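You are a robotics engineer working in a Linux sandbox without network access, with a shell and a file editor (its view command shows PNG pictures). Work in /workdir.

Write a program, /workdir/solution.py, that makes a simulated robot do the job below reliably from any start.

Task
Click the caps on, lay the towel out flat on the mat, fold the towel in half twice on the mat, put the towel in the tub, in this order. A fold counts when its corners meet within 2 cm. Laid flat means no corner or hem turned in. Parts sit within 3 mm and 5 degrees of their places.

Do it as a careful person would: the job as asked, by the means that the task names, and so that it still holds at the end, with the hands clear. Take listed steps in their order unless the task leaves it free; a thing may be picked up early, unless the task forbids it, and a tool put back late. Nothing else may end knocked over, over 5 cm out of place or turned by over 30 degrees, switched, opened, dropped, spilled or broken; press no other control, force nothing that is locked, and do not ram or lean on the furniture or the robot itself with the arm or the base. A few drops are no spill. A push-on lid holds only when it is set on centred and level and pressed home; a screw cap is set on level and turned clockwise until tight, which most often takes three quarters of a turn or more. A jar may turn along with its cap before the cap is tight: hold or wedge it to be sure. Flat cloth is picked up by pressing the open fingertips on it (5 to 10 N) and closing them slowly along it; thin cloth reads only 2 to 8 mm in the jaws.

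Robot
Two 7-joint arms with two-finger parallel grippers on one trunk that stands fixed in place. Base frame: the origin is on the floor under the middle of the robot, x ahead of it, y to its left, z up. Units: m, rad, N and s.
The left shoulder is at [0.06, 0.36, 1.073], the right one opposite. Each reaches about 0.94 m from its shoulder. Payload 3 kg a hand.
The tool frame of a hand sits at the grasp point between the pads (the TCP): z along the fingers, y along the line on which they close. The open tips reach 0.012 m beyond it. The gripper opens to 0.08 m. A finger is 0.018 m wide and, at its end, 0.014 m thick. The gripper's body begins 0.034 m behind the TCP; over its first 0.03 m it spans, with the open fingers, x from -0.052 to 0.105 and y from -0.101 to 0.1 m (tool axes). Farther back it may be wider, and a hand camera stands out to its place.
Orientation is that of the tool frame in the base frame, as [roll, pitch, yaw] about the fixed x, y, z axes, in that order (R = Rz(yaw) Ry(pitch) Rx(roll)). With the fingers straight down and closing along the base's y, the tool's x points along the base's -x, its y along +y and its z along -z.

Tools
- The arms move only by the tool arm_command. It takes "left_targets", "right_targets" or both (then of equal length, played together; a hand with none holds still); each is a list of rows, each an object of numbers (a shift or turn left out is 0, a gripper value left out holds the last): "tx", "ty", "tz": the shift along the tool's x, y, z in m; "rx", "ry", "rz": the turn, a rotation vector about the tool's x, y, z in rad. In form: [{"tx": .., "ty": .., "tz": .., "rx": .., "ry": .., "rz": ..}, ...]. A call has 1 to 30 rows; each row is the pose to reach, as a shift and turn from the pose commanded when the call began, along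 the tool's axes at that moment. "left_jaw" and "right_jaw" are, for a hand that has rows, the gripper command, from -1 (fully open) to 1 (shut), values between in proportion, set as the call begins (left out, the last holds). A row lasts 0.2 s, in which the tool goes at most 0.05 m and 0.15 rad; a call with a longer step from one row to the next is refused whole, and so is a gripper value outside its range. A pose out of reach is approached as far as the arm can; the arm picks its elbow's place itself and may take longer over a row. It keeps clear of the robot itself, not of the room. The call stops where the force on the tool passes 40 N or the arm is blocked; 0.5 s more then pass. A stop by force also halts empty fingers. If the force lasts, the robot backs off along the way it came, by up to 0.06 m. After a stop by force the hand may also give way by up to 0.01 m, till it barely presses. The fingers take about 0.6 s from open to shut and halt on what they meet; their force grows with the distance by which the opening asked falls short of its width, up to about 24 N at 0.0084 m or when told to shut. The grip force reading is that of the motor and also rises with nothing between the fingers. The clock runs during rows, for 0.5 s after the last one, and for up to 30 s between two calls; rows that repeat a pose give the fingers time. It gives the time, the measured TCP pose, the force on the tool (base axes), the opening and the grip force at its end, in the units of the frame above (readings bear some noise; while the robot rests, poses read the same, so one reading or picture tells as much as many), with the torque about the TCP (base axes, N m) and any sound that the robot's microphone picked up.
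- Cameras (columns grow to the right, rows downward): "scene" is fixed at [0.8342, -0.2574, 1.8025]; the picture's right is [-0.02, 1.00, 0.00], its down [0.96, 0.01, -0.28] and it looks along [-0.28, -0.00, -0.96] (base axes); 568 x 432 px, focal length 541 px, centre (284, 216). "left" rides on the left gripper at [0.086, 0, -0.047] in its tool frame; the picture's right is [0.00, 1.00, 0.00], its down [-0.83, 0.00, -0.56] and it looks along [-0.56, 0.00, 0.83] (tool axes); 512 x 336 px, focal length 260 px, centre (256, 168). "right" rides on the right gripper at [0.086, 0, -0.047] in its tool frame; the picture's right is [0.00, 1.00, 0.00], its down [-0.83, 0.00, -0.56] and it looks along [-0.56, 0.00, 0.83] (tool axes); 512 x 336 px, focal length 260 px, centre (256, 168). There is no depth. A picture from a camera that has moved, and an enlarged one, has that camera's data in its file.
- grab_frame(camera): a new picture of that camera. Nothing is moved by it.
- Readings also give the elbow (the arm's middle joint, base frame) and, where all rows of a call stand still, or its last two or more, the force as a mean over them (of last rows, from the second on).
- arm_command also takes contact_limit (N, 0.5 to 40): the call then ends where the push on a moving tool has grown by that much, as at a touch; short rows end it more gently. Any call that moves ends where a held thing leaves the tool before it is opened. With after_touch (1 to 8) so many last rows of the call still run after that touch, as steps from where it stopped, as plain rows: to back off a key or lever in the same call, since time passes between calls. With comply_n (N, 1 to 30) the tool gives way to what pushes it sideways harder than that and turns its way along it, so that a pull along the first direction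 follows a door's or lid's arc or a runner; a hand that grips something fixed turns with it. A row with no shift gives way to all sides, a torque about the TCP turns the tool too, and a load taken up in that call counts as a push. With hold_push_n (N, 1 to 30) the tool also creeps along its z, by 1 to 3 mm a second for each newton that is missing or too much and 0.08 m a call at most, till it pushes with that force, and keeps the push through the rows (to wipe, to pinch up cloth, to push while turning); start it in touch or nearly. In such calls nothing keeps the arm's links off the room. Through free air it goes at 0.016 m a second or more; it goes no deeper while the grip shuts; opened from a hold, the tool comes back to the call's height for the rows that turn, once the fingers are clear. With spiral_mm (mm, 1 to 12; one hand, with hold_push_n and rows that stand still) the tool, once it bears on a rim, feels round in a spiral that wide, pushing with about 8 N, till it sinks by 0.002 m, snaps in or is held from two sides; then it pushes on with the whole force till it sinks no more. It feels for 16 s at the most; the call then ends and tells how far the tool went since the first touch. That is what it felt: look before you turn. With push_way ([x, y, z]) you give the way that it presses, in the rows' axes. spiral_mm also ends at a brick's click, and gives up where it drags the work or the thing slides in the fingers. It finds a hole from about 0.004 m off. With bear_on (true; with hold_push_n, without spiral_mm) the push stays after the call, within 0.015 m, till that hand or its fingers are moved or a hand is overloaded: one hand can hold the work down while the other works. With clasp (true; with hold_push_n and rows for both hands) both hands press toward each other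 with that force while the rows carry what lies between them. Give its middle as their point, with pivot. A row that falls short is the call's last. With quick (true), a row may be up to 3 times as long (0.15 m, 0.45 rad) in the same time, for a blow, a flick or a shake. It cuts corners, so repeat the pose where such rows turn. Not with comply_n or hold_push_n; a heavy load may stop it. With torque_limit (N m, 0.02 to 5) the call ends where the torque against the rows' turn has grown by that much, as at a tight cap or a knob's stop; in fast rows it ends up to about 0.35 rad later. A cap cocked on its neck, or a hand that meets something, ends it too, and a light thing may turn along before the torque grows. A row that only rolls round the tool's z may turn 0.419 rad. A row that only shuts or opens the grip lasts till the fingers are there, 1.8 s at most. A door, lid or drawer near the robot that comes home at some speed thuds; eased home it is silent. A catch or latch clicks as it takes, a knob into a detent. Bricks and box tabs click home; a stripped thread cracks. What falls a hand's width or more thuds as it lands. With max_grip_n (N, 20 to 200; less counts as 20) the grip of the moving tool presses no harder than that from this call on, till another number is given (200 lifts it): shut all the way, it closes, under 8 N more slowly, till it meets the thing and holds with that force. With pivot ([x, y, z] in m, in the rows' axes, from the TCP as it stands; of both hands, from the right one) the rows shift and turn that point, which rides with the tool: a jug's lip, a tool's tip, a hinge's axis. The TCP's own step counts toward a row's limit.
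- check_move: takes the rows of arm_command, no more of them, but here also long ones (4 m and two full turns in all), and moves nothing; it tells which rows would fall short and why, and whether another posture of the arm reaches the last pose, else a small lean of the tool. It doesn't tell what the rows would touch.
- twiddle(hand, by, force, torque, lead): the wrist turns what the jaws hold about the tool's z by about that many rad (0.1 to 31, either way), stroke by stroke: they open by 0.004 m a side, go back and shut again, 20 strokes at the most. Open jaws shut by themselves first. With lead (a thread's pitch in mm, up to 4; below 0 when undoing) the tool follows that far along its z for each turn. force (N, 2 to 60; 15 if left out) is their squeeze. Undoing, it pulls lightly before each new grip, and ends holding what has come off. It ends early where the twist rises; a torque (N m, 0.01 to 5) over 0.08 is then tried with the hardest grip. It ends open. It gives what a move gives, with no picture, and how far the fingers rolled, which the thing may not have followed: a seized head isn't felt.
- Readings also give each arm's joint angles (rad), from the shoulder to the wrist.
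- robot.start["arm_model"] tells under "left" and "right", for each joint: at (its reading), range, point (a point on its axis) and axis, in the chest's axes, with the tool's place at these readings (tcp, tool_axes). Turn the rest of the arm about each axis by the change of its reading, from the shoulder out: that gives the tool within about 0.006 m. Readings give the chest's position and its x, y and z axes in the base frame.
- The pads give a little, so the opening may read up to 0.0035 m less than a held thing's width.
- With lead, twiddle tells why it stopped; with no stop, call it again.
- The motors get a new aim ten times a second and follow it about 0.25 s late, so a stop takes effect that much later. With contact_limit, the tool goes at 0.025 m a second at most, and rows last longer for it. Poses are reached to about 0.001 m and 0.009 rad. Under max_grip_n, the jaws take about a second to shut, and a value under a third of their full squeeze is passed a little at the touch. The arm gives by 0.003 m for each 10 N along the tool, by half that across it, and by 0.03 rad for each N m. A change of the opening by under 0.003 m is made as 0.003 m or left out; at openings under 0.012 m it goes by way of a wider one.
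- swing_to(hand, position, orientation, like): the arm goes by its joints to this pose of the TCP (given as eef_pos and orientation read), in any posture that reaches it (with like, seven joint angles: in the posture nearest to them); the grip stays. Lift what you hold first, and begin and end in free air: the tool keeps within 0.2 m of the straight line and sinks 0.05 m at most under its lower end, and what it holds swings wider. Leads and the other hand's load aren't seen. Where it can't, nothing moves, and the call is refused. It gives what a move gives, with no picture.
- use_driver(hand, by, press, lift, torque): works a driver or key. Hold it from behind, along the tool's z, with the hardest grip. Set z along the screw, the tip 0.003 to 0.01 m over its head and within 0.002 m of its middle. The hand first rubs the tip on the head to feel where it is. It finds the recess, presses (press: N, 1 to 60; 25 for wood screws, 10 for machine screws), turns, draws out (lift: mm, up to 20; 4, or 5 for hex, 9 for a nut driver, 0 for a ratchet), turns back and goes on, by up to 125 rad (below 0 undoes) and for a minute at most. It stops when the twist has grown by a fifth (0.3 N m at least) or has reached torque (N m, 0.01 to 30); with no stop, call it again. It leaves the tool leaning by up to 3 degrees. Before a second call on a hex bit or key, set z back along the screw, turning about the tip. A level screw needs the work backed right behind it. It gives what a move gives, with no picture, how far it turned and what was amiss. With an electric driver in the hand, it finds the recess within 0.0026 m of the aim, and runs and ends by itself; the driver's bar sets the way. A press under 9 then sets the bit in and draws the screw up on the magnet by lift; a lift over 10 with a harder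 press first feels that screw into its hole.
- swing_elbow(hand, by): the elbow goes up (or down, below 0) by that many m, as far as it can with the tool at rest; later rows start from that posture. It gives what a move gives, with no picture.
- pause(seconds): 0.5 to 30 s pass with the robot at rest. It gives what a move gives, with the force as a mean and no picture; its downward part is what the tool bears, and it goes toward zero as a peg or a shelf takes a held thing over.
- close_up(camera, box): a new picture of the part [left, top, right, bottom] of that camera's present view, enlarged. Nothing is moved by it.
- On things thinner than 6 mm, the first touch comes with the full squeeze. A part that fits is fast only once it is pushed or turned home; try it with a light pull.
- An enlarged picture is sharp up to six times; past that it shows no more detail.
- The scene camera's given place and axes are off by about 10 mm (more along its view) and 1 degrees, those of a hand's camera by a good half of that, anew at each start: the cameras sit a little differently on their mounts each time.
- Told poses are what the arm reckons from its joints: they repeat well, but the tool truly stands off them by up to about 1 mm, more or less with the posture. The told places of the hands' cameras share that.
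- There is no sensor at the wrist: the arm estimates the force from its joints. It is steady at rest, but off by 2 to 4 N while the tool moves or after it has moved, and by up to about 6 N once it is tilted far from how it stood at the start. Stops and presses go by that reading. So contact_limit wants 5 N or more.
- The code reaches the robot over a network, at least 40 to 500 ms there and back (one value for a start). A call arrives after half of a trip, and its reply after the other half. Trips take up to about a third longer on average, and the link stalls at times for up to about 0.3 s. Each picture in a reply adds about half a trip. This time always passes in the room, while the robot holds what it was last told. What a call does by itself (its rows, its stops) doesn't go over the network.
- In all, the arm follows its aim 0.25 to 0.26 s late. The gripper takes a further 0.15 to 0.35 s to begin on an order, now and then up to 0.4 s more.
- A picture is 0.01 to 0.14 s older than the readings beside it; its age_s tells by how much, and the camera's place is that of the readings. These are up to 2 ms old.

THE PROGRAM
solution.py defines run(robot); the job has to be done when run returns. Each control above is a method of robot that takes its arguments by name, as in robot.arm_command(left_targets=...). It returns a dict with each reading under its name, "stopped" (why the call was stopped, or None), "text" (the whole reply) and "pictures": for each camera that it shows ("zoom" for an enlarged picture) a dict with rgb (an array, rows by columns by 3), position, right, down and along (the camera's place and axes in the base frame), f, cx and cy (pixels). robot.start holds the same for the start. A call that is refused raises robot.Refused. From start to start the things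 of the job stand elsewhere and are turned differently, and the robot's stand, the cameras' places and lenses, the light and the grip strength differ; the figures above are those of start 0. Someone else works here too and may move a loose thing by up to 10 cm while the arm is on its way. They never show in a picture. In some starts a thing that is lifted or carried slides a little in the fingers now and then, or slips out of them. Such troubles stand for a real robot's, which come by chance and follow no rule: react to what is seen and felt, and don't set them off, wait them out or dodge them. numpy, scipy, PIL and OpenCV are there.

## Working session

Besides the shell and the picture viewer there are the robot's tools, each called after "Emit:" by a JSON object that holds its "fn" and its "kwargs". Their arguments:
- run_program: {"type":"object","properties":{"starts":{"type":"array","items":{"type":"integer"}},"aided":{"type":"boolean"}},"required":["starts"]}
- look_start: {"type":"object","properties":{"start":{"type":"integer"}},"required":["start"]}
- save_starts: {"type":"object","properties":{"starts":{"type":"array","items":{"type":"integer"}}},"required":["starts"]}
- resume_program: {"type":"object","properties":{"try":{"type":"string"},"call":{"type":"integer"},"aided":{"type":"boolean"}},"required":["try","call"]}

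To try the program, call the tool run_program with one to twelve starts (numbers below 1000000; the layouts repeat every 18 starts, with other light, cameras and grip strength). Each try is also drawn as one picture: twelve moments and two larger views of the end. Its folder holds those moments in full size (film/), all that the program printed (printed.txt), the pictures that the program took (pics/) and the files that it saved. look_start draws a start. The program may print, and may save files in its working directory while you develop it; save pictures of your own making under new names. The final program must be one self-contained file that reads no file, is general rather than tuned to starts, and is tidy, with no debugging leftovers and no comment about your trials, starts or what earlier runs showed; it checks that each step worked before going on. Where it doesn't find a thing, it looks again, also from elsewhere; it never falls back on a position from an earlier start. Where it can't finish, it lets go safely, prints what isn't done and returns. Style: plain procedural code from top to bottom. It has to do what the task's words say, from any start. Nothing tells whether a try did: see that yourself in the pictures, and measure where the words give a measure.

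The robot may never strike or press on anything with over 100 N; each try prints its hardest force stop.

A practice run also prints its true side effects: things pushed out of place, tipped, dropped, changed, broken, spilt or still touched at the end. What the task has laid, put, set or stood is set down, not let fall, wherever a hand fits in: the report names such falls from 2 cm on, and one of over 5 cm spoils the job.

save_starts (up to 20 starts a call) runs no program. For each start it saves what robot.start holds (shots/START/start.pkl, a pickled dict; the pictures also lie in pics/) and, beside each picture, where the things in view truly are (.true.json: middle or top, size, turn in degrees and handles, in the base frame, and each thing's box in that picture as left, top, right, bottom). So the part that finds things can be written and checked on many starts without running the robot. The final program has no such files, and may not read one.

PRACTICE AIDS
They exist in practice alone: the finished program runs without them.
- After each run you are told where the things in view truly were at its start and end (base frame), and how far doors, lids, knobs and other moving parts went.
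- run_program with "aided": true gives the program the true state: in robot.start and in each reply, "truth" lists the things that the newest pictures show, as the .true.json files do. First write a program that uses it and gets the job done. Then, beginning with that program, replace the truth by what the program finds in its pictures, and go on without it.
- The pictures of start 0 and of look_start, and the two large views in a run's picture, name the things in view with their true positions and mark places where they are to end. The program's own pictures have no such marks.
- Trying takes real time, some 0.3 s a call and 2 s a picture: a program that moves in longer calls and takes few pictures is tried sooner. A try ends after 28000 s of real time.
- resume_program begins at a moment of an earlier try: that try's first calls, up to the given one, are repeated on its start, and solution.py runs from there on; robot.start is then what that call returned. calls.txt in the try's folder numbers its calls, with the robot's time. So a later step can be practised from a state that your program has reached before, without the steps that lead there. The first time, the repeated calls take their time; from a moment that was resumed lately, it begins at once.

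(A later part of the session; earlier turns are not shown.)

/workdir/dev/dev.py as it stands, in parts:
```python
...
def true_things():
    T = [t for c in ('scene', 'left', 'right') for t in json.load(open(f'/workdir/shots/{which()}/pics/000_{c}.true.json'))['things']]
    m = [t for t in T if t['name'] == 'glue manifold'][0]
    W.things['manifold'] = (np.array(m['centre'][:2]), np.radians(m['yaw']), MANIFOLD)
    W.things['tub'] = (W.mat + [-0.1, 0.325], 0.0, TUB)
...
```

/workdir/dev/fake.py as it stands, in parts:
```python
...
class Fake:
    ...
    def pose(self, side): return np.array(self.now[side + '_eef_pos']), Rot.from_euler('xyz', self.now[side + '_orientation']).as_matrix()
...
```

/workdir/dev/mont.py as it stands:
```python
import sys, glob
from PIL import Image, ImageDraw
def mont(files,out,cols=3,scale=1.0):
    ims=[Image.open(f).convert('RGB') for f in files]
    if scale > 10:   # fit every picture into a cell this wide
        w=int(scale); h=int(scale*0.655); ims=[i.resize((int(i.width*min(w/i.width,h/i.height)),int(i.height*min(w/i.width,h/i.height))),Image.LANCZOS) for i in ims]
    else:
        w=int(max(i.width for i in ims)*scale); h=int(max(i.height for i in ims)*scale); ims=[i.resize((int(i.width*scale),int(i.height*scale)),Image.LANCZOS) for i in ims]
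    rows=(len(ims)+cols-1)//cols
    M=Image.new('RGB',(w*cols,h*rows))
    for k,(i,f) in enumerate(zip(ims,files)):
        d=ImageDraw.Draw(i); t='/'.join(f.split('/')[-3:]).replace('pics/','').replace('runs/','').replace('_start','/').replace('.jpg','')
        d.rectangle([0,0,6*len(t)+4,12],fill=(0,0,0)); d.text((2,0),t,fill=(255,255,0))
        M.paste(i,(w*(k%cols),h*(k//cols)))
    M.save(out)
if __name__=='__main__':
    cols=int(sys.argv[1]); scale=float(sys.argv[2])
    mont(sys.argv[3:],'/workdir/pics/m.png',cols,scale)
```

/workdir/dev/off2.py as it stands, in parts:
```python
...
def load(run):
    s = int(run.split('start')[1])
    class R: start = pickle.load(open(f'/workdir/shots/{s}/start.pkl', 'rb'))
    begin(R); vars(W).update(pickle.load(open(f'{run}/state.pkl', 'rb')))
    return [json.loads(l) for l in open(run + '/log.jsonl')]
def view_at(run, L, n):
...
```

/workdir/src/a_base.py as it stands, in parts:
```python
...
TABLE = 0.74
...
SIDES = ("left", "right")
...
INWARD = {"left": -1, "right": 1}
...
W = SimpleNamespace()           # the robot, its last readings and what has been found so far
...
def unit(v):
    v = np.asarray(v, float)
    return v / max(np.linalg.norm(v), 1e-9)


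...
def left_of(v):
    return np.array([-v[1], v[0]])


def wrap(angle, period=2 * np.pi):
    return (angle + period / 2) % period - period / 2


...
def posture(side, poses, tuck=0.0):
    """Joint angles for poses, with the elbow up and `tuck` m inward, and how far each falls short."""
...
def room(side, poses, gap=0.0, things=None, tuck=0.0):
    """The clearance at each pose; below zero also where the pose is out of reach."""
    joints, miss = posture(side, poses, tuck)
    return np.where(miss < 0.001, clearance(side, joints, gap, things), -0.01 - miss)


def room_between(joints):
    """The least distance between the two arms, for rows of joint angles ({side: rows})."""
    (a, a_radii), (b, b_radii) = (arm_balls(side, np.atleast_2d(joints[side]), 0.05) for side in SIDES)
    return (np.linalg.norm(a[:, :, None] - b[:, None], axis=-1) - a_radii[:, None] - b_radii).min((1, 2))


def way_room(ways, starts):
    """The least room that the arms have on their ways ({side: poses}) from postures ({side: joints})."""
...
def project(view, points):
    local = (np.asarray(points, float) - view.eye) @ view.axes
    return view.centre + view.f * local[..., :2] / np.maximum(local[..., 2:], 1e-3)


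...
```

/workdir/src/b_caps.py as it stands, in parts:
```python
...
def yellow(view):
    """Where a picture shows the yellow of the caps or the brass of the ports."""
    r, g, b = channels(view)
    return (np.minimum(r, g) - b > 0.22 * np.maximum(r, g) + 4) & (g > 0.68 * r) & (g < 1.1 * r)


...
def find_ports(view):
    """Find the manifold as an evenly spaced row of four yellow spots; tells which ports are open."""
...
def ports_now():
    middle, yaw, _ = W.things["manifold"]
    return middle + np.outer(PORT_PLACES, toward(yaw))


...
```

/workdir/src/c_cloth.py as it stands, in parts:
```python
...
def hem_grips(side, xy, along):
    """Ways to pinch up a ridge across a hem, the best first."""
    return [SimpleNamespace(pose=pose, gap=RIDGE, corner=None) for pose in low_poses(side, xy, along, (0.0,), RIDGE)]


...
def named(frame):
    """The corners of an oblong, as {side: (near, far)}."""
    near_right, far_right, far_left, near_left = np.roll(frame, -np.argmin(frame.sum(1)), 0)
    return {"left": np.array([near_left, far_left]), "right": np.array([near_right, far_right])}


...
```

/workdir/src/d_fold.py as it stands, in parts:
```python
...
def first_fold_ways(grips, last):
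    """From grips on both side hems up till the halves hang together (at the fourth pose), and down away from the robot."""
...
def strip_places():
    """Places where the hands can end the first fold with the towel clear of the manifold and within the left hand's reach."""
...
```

View /workdir/pics/m.png

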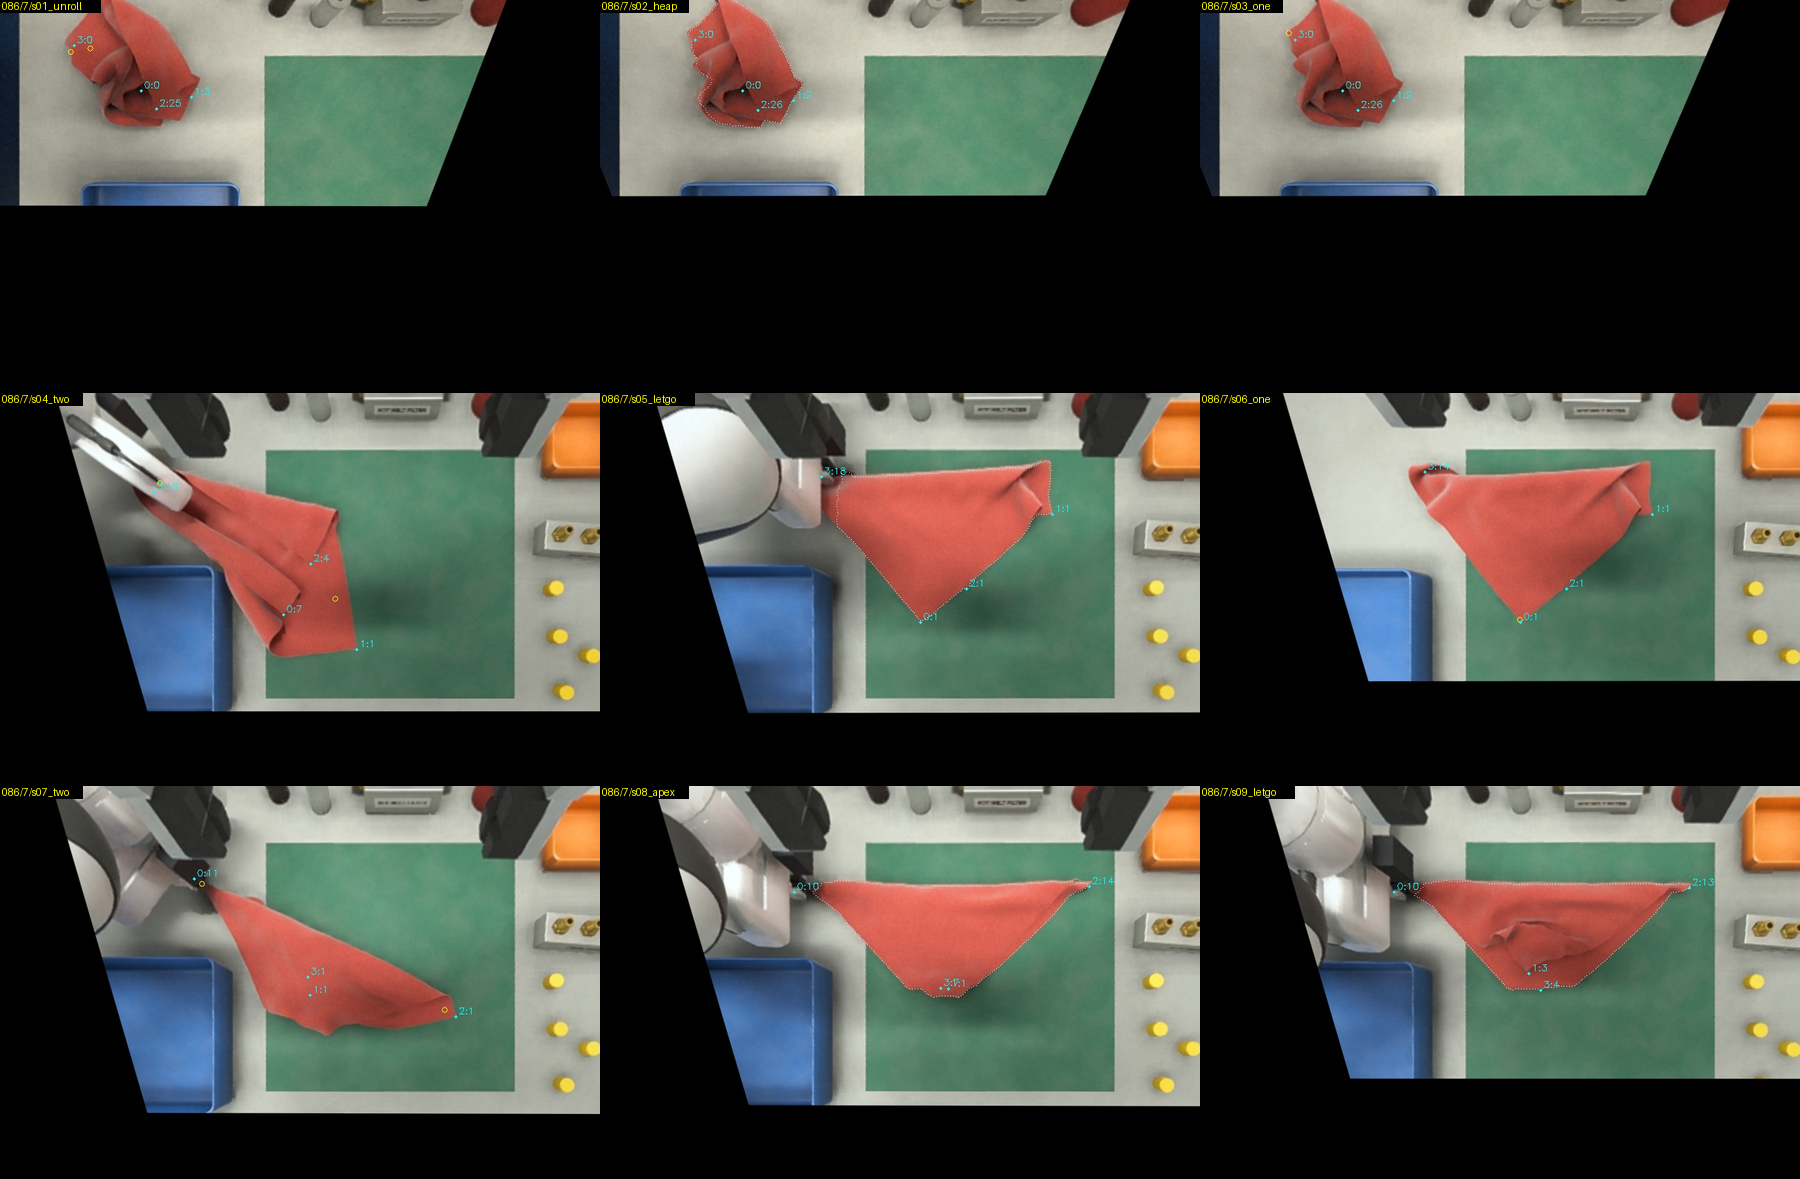

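```bash
cd /workdir && python3 dev/mont.py 3 600 runs/086_start9/s0[345678]*.jpg runs/086_start9/s1[26]*.jpg runs/086_start9/s24*.jpg; grep -E "stroke|pinch|tail|unroll|did" runs/086_start9/notes.txt | cut -c1-130 | head -40
```

```text
[9 12s] unroll 0.01438
[14 22s] stroke l y-1.6 l0.0 g0 s36 F[2. 1. 4.]
[29 44s] pinch R [-3.  0.] 0 lean0.0 l z4.0 F6.4 gap3.5 
[32 54s] did one
[35 57s] tail 0.3113 0.138 0.3353 1
[37 60s] did None
[53 88s] pinch X [ 2. -2.] 0 lean0.1 l z2.5 F1.2 gap2.6 
[57 102s] did one
[60 105s] tail 0.3464 0.02345 0.359 3
[60 105s] unroll 0.01165
[65 113s] stroke r y1.2 l0.0 g0 s31 F[-0.  0.  5.]
[66 114s] did one
[70 120s] tail 0.344 0.01931 0.3518 3
[70 120s] unroll 0.01152
[75 129s] stroke r y1.1 l0.0 g0 s31 F[0. 1. 3.]
[76 130s] did one
[80 135s] tail 0.3239 0.01113 0.337 2
[82 138s] did None
[98 167s] pinch R [-4.  1.] 0 lean0.0 l z3.1 F6.8 gap2.4 
[101 179s] did one
[104 182s] tail 0.2735 0.002698 0.3094 0
[106 185s] did None
[121 210s] pinch X [-3. -2.] 0 lean0.0 l z1.5 F0.7 gap2.4 
[125 223s] did one
[128 226s] tail 0.3575 0.000781 0.4522 2
[128 226s] unroll 0.01417
[133 233s] stroke r y1.0 l0.0 g0 s36 F[-1.  2.  2.]
[134 234s] did one
[138 239s] tail 0.358 0.01295 0.4509 2
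[138 239s] unroll 0.01174
[143 247s] stroke r y0.9 l0.0 g0 s31 F[ 0. -1.  2.]
[144 248s] did one
[148 252s] tail 0.3434 0.004222 0.4316 2
[148 252s] unroll 0.01251
[153 260s] stroke r y1.0 l0.0 g0 s33 F[-1.  1.  5.]
[154 261s] did one
[158 266s] tail 0.3421 0.001951 0.4292 2
[158 266s] unroll 0.01169
[163 273s] stroke r y1.0 l0.0 g0 s31 F[-0.  1.  3.]
[164 274s] did one
```

View /workdir/pics/m.png

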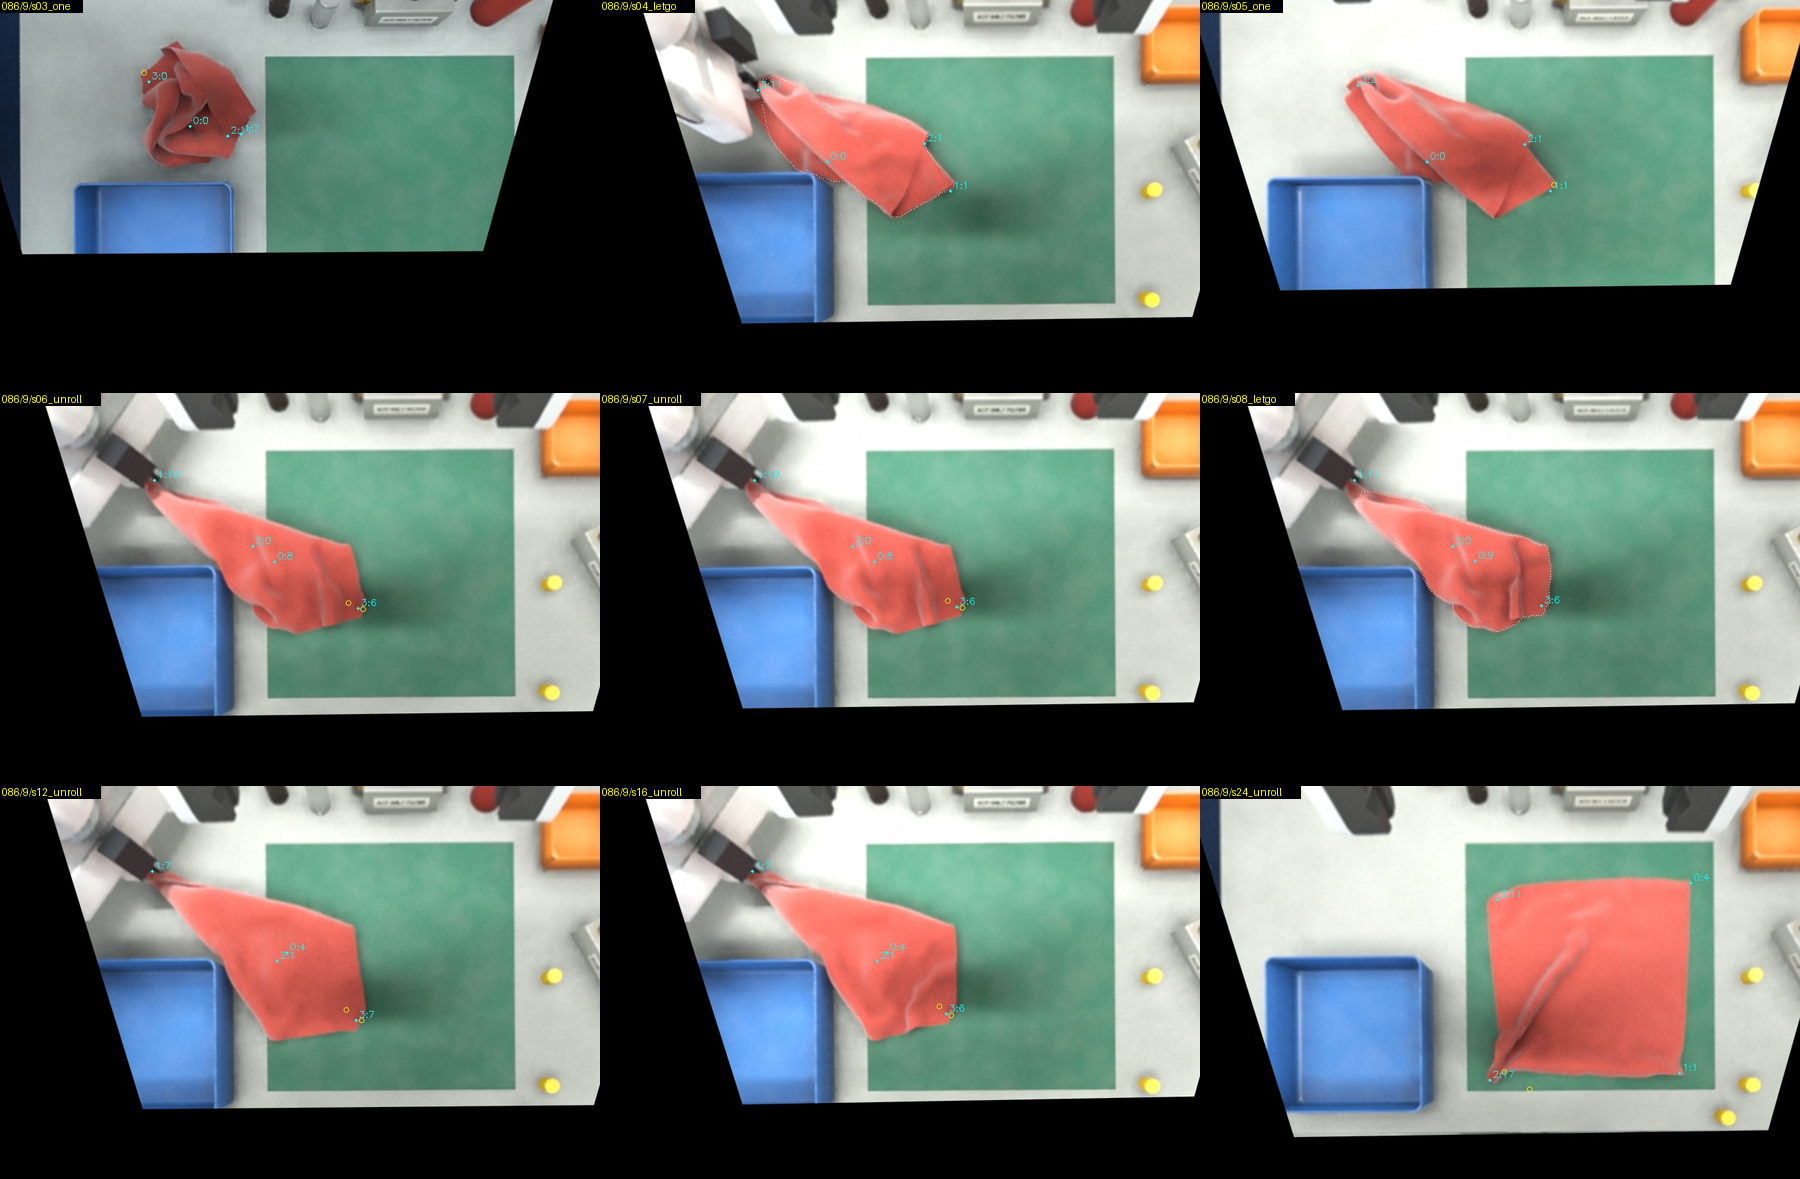

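```bash
cd /workdir && grep -E "SEEN|stroke|true|fold plan|pair" runs/086_start12/notes.txt | cut -c1-190; grep -h "true FLAT" runs/086_*/notes.txt | cut -c1-120; python3 dev/mont.py 3 600 $(ls runs/086_start12/*flat*.jpg | sed -n '1p;3p;7p')
```

```text
[9 14s] SEEN 0.262 [150. 136. 164. 184.] [24. 24. 22.  5.] bow 25.5 off 462
[22 43s] pair (2,1) ((1.879,-2.191),0,<x=(-0.1,0.14) y=0.08 lean=0 turned=F back=0 length=0.2 slack=0>)
[38 77s] pair (1,10) ((-1.572,-0.09082),0,<x=(0.165,-0.155) y=0.01354 lean=0 turned=T back=1 length=0.265 slack=0.01>)
[67 134s] SEEN 0.933 [270. 293. 276. 286.] [1. 2. 3. 2.] bow 10.3 off 162
[76 154s] stroke l y-0.8 l0.1 g16 s7 F[-4.  2.  8.] r y-0.4 l0.1 g16 s29 F[-3.  4.  6.]
[94 181s] SEEN 0.970 [284. 284. 284. 292.] [0. 0. 0. 2.] bow 4.0 off 161
[103 204s] stroke l y-2.8 l0.8 g16 s36 F[-1.  1. -1.] r y0.8 l0.4 g16 s7 F[-2. -2.  5.]
[118 230s] SEEN 0.980 [286. 284. 287. 292.] [1. 0. 2. 3.] bow 5.0 off 162
[127 249s] stroke l y-1.0 l0.1 g16 s0 F[-1.  1.  0.] r y1.9 l0.4 g0 s4 F[-3.  3.  5.]
[142 272s] SEEN 0.980 [285. 284. 287. 291.] [1. 1. 1. 2.] bow 4.5 off 162
[151 293s] stroke l y-2.8 l0.8 g16 s19 F[-4.  1. -2.] r y0.8 l0.4 g16 s5 F[1. 3. 3.]
[166 323s] SEEN 0.985 [289. 283. 290. 290.] [1. 1. 2. 3.] bow 3.2 off 161
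[175 344s] stroke l y-1.0 l0.1 g16 s0 F[-3.  0.  2.] r y1.9 l0.4 g0 s4 F[-2.  3.  6.]
[190 367s] SEEN 0.985 [288. 283. 291. 290.] [0. 0. 1. 2.] bow 3.8 off 163
[199 388s] stroke l y-2.8 l0.8 g16 s18 F[-2.  2.  0.] r y0.6 l0.0 g16 s5 F[-0.  1.  2.]
[217 417s] SEEN 0.991 [289. 283. 291. 291.] [0. 1. 1. 2.] bow 2.8 off 161
[217 417s] true FLAT (-161,-131,3) (131,-142,3) (135,147,2) (-161,159,2) open 0.98
[217 417s] fold plan (2,1) None
[149 268s] true FLAT (-153,-148,2) (140,-143,4) (135,152,4) (-158,147,2) open 0.99
[114 188s] true FLAT (-169,-141,2) (128,-151,3) (126,143,3) (-165,151,2) open 0.99
[217 417s] true FLAT (-161,-131,3) (131,-142,3) (135,147,2) (-161,159,2) open 0.98
[144 242s] true FLAT (-167,-124,2) (126,-125,4) (123,171,9) (-172,165,4) open 0.99
[128 260s] true FLAT (-154,-146,4) (144,-147,2) (136,150,2) (-159,145,2) open 1.0
[153 291s] true FLAT (-166,-150,2) (129,-139,4) (121,157,2) (-170,141,2) open 0.99
[113 221s] true FLAT (-158,-146,3) (137,-143,4) (137,154,2) (-158,146,2) open 0.98
[277 481s] true FLAT (-165,-146,2) (128,-150,4) (132,144,5) (-150,141,2) open 0.98
[112 214s] true FLAT (-158,-134,13) (132,-142,3) (131,157,2) (-166,142,2) open 0.99
[191 395s] true FLAT (-167,-139,4) (128,-151,3) (135,147,2) (-163,145,2) open 0.98
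```

View /workdir/pics/m.png

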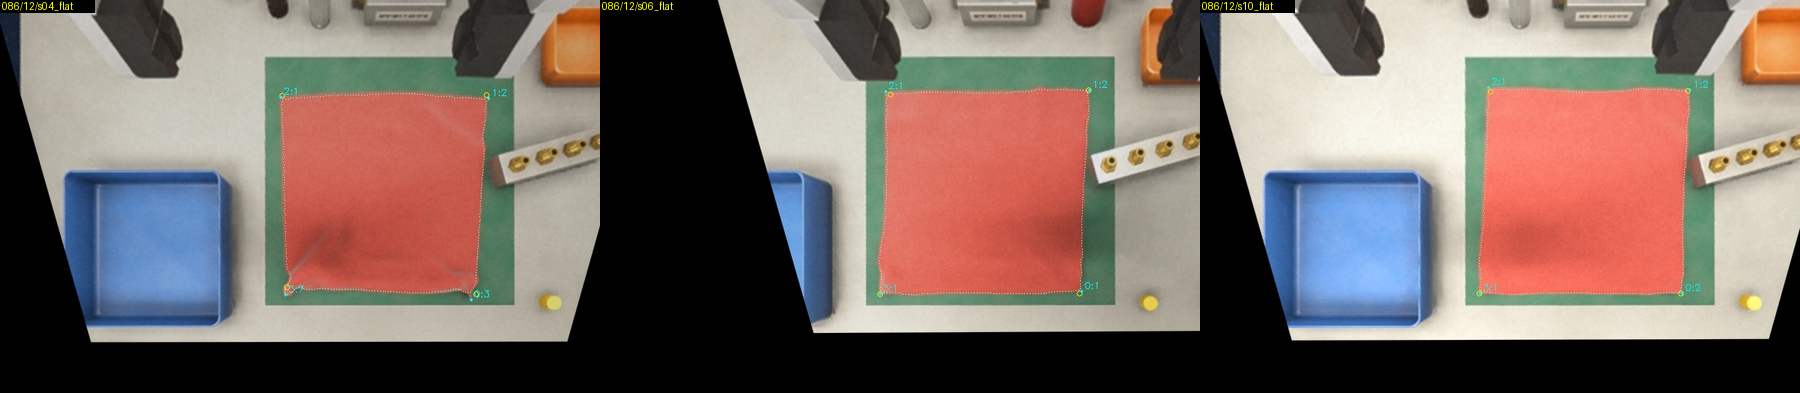

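```bash
cd /workdir && cat dev/dry.py | head -60; cat dev/off2.py
```

```text
import os, sys, shutil, time
sys.path.insert(0, '/workdir/dev'); from fake import *
shutil.rmtree('/tmp/dry', ignore_errors=True); os.makedirs('/tmp/dry'); os.chdir('/tmp/dry')
exec(open('/workdir/solution.py').read())
s = int(sys.argv[1]); R = Fake(globals(), s); quick_begin(R); true_things(); params(int(sys.argv[2])); W.towel = W.head = W.mat.copy(); W.deadline = 1e9
t0 = time.time()
see_tub()
R.poly = box(-0.16, 0.133, -0.147, 0.147); ends = spread_towel(None)
old = lay_doubled; N = [0]
def lay_doubled(ways, *a):
    ok = old(ways, *a); N[0] += 1; c = (ways['left'][-1][:2] + ways['right'][-1][:2]) / 2 - W.mat
    R.poly = (box(-0.12, 0.03, -0.147, 0.147) if N[0] == 1 else box(-0.075, 0.075, -0.14, 0.005)) + c; return ok
print(fold_and_stow(ends))
R.poly = box(-0.16, 0.11, -0.147, 0.147); o = see_towel()
for far in (False, True):
    pairs = hem_pairs(o, corners_of(o), far); print([(p.far, round(p.merit, 2)) for p in pairs]); hang_by_hem(pairs[0])
R.poly = np.array([[-0.14, -0.05], [0.0, -0.02], [0.12, 0.27], [-0.11, 0.1]]); o = see_towel(); hang_by_one([max(corners_of(o), key=lambda c: c.xy.sum())], grips_at)
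print(next_hang(see_towel(), 'one'))
R.poly = np.array([[-0.07, 0.08], [0.14, -0.12], [0.14, 0.28]]); print(next_hang(see_towel(), 'tips')); print(next_hang(see_towel(), 'bared'))
put_down(['left']); clear_hands()
print(open('notes.txt').read(), time.time() - t0)
R.poly = np.array([[-0.16, -0.147], [0.09, -0.147], [0.133, -0.104], [0.133, 0.147], [-0.16, 0.147]]); print(smooth_out(see_towel())[1])
R.poly = np.array([[0.05, 0.25], [0.2, 0.25], [0.2, 0.37], [0.17, 0.4], [0.05, 0.4]]); print(len(likely_corners(see_towel(), None)))
print(open('notes.txt').read()[-900:])
import sys, os, json, glob, pickle
exec(open('/workdir/solution.py').read())
def load(run):
    s = int(run.split('start')[1])
    class R: start = pickle.load(open(f'/workdir/shots/{s}/start.pkl', 'rb'))
    begin(R); vars(W).update(pickle.load(open(f'{run}/state.pkl', 'rb')))
    return [json.loads(l) for l in open(run + '/log.jsonl')]
def view_at(run, L, n):
    k = sum(l['call'] in ('grab_frame', 'close_up') for l in L[:n + 1])
    cam = L[n]['kw']['camera']
    f = sorted(g for g in glob.glob(f'{run}/pics/*.json') if 'true' not in g and not os.path.basename(g).startswith('000'))[k - 1]
    j = json.load(open(f)); j = j.get('camera', j) if isinstance(j.get('camera'), dict) else j
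    pic = {q: np.array(j[q]) for q in ('position', 'right', 'down', 'along', 'f', 'cx', 'cy')}
    pic['rgb'] = cv2.imread(f[:-5] + '.png')[..., ::-1]
    for l in L[:n + 1]: W.now.update(l['r'])
    return corrected(pic, cam)
```

```bash
cd /workdir && cat > dev/t12.py <<'E'
exec(open('/workdir/dev/off2.py').read())
run='runs/086_start12'; L=load(run)
for l in L: W.now.update(l['r'])
print(W.mat, W.things['manifold'][0]-W.mat, W.things['manifold'][1])
C=np.array([(-161,-131),(131,-142),(135,147),(-161,159)])/1000+W.mat
ends=named(C)
print([p-W.mat for p in strip_places()])
for inset in (0.02,0.035,0.05):
    options = {side: hem_grips(side, (near + far) / 2 + inset * INWARD[side] * left_of(along), along) for side, (near, far) in ends.items() for along in [unit(far - near)]}
    print(inset, {s:[g.pose[3:] for g in o] for s,o in options.items()})
    for l in options['left']:
      for r in options['right']:
        grips={'left':l,'right':r}; starts={s:posture(s,g.pose)[0][0] for s,g in grips.items()}
        print(' between',room_between(starts))
        for last in list(strip_places())[:9]:
            w=first_fold_ways(grips,last); print('   ',last-W.mat, round(way_room(w,starts),4), [np.round(1000*room(s,np.array(w[s]),0.03)) for s in SIDES][1])
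E
python3 dev/t12.py 2>&1 | cut -c1-200 | head -50
```

```text
[ 0.6395 -0.2549] [ 0.0129 -0.1628] 0.7853981633974483
[array([-0.02 ,  0.016]), array([-0.02 ,  0.028]), array([0.   , 0.028]), array([-0.02,  0.  ]), array([-0.02 ,  0.016]), array([-0.02 ,  0.028]), array([0., 0.]), array([0.   , 0.016]), array([0.   ,
0.02 {'left': [array([-1.6113,  0.0041,  0.0999]), array([ 1.5303, -0.0162, -0.3997])], 'right': [array([ 1.5331, -0.0151, -0.3997])]}
 between [0.0073]
    [-0.02   0.016] -0.0041 [  1.  26.  87. 150. 150. 117.  58.  13.   5.]
    [-0.02   0.028] -0.0041 [  1.  26.  87. 150. 151. 121.  61.  13.   5.]
    [0.    0.028] -0.0041 [  1.  26.  87. 151. 151. 115.  57.  13.   5.]
    [-0.02  0.  ] -0.0041 [  1.  26.  87. 149. 149. 113.  56.  13.   6.]
    [-0.02   0.016] -0.0041 [  1.  26.  87. 150. 150. 117.  58.  13.   5.]
    [-0.02   0.028] -0.0041 [  1.  26.  87. 150. 151. 121.  61.  13.   5.]
    [0. 0.] -0.0077 [  1.  26.  87. 149. 148. 104.  50.   7.  -8.]
    [0.    0.016] -0.0041 [  1.  26.  87. 150. 150. 112.  57.  13.   4.]
    [0.    0.028] -0.0041 [  1.  26.  87. 151. 151. 115.  57.  13.   5.]
 between [0.0628]
    [-0.02   0.016] 0.0012 [  1.  26.  87. 150. 150. 117.  58.  13.   5.]
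    [-0.02   0.028] 0.0012 [  1.  26.  87. 150. 150. 120.  61.  13.   5.]
    [0.    0.028] 0.0012 [  1.  26.  87. 151. 151. 114.  57.  13.   5.]
    [-0.02  0.  ] 0.0012 [  1.  26.  87. 149. 149. 113.  56.  13.   5.]
    [-0.02   0.016] 0.0012 [  1.  26.  87. 150. 150. 117.  58.  13.   5.]
    [-0.02   0.028] 0.0012 [  1.  26.  87. 150. 150. 120.  61.  13.   5.]
    [0. 0.] -0.0084 [  1.  26.  87. 148. 148. 104.  50.   6.  -8.]
    [0.    0.016] 0.0012 [  1.  26.  87. 150. 150. 112.  57.  13.   3.]
    [0.    0.028] 0.0012 [  1.  26.  87. 151. 151. 114.  57.  13.   5.]
0.035 {'left': [array([-1.6113,  0.0041,  0.0999]), array([ 1.5303, -0.0162, -0.3997])], 'right': [array([ 1.5331, -0.0151, -0.3997])]}
 between [-0.0222]
    [-0.02   0.016] -0.0304 [  5.  35.  90. 150. 151. 121.  62.  13.   5.]
    [-0.02   0.028] -0.0304 [  5.  35.  90. 151. 152. 125.  66.  14.   7.]
    [0.    0.028] -0.0304 [  5.  35.  90. 152. 153. 119.  60.  14.   5.]
    [-0.02  0.  ] -0.0304 [  5.  35.  90. 150. 150. 116.  58.  13.   5.]
    [-0.02   0.016] -0.0304 [  5.  35.  90. 150. 151. 121.  62.  13.   5.]
    [-0.02   0.028] -0.0304 [  5.  35.  90. 151. 152. 125.  66.  14.   7.]
    [0. 0.] -0.0304 [  5.  35.  90. 150. 150. 112.  56.  13.   3.]
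    [0.    0.016] -0.0304 [  5.  35.  90. 151. 151. 115.  57.  13.   5.]
    [0.    0.028] -0.0304 [  5.  35.  90. 152. 153. 119.  60.  14.   5.]
 between [0.0375]
    [-0.02   0.016] 0.0049 [  5.  35.  90. 150. 151. 121.  61.  13.   5.]
    [-0.02   0.028] 0.0049 [  5.  35.  90. 151. 151. 125.  65.  13.   7.]
    [0.    0.028] 0.0049 [  5.  35.  90. 152. 152. 118.  59.  13.   5.]
    [-0.02  0.  ] 0.0049 [  5.  35.  90. 150. 150. 116.  58.  13.   5.]
    [-0.02   0.016] 0.0049 [  5.  35.  90. 150. 151. 121.  61.  13.   5.]
    [-0.02   0.028] 0.0049 [  5.  35.  90. 151. 151. 125.  65.  13.   7.]
    [0. 0.] 0.0021 [  5.  35.  90. 150. 149. 112.  56.  13.   2.]
    [0.    0.016] 0.0049 [  5.  35.  90. 151. 151. 115.  57.  13.   5.]
    [0.    0.028] 0.0049 [  5.  35.  90. 152. 152. 118.  59.  13.   5.]
0.05 {'left': [array([-1.6113, -0.    , -0.    ]), array([ 1.5303, -0.0162, -0.3997])], 'right': [array([ 1.5331, -0.0075, -0.1999]), array([-1.6084, -0.0075, -0.1999])]}
 between [-0.0182]
    [-0.02   0.016] -0.0247 [  7.  42.  93. 151. 152. 125.  65.  13.   7.]
    [-0.02   0.028] -0.0247 [  7.  42.  93. 152. 153. 130.  70.  20.  12.]
    [0.    0.028] -0.0247 [  7.  42.  93. 153. 154. 122.  62.  18.   5.]
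    [-0.02  0.  ] -0.0247 [  7.  42.  93. 150. 151. 120.  60.  12.   4.]
```

```bash
cd /workdir && cat > dev/t12.py <<'E'
exec(open('/workdir/dev/off2.py').read())
import sys
for run in sys.argv[1:]:
    L=load(run); W.things.pop('manifold'); true_things(); T=W.things['manifold']
    print(run, 'true', T[0]-W.mat, round(T[1],2))
    for n,l in enumerate(L):
        if l['call']=='grab_frame' and l['kw']['camera']=='right':
            v=view_at(run,L,n)
            if v.eye[2]>TABLE+0.25:
                W.things['manifold']=T; r=find_ports(v); m=W.things['manifold']
                if np.linalg.norm(m[0]-T[0])>0.006 or abs(wrap(m[1]-T[1],np.pi))>0.06:
                    print(' ',n, r, m[0]-W.mat, round(m[1],2)); bad=v
                    im=v.rgb.copy(); im[yellow(v)]=(255,255,255)
                    for p in ports_now(): cv2.circle(im,np.int32(project(v,[*p,0.78])),5,(0,0,255),1)
                    cv2.imwrite('pics/bad.png',im[...,::-1])
E
python3 dev/t12.py runs/086_start{0,2,13,17,12} 2>&1 | cut -c1-200 | head -50
```

```text
runs/086_start0 true [-0.0319 -0.2703] 3.04
  61 [False False False False] [ 0.066 -0.213] 0.0
  67 [False False False False] [ 0.065 -0.214] 0.0
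  88 [False False False False] [ 0.065 -0.213] 0.0
  94 [False False False False] [ 0.065 -0.213] 0.0
  115 [False False False False] [ 0.066 -0.213] 0.0
  121 [False False False False] [ 0.066 -0.214] 0.0
  143 [False False False False] [ 0.066 -0.213] 0.0
  149 [False False False False] [ 0.066 -0.214] 0.0
  172 [ True  True  True False] [-0.0318 -0.2641] 0.03
  175 [False False False False] [ 0.06  -0.214] 0.0
  215 [False False False False] [ 0.062 -0.213] 3.14
Traceback (most recent call last):
  File "/workdir/dev/t12.py", line 4, in <module>
    L=load(run); W.things.pop('manifold'); true_things(); T=W.things['manifold']
  File "<string>", line 6, in load
FileNotFoundError: [Errno 2] No such file or directory: 'runs/086_start2/state.pkl'
```

```bash
cd /workdir && cp pics/bad.png pics/bad0.png; python3 dev/t12.py runs/086_start{13,17,6,11,12} 2>&1 | cut -c1-200 | head -50; python3 dev/mont.py 2 800 pics/bad0.png pics/bad.png
```

```text
runs/086_start13 true [ 0.0487 -0.1944] -2.41
runs/086_start17 true [ 0.0459 -0.2913] -2.36
  22 [False  True  True  True] [ 0.0447 -0.2878] 0.68
runs/086_start6 true [ 0.0194 -0.24  ] -2.72
  60 [False  True  True  True] [ 0.0173 -0.237 ] 0.31
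  85 [False  True  True  True] [ 0.0171 -0.2363] 0.31
runs/086_start11 true [ 0.0252 -0.2493] 3.14
  176 [False False False False] [ 0.059 -0.176] -1.57
  203 [False False False False] [ 0.059 -0.176] -1.57
runs/086_start12 true [ 0.0275 -0.2171] 1.85
  61 [ True  True  True  True] [ 0.013  -0.1627] 3.14
  67 [ True  True  True  True] [ 0.0129 -0.1626] 1.57
  88 [ True  True  True  True] [ 0.0133 -0.1631] 0.0
  115 [ True  True  True  True] [ 0.0131 -0.1629] 0.0
  139 [ True  True  True  True] [ 0.0132 -0.1629] 0.0
  163 [ True  True  True  True] [ 0.0131 -0.163 ] 0.0
```

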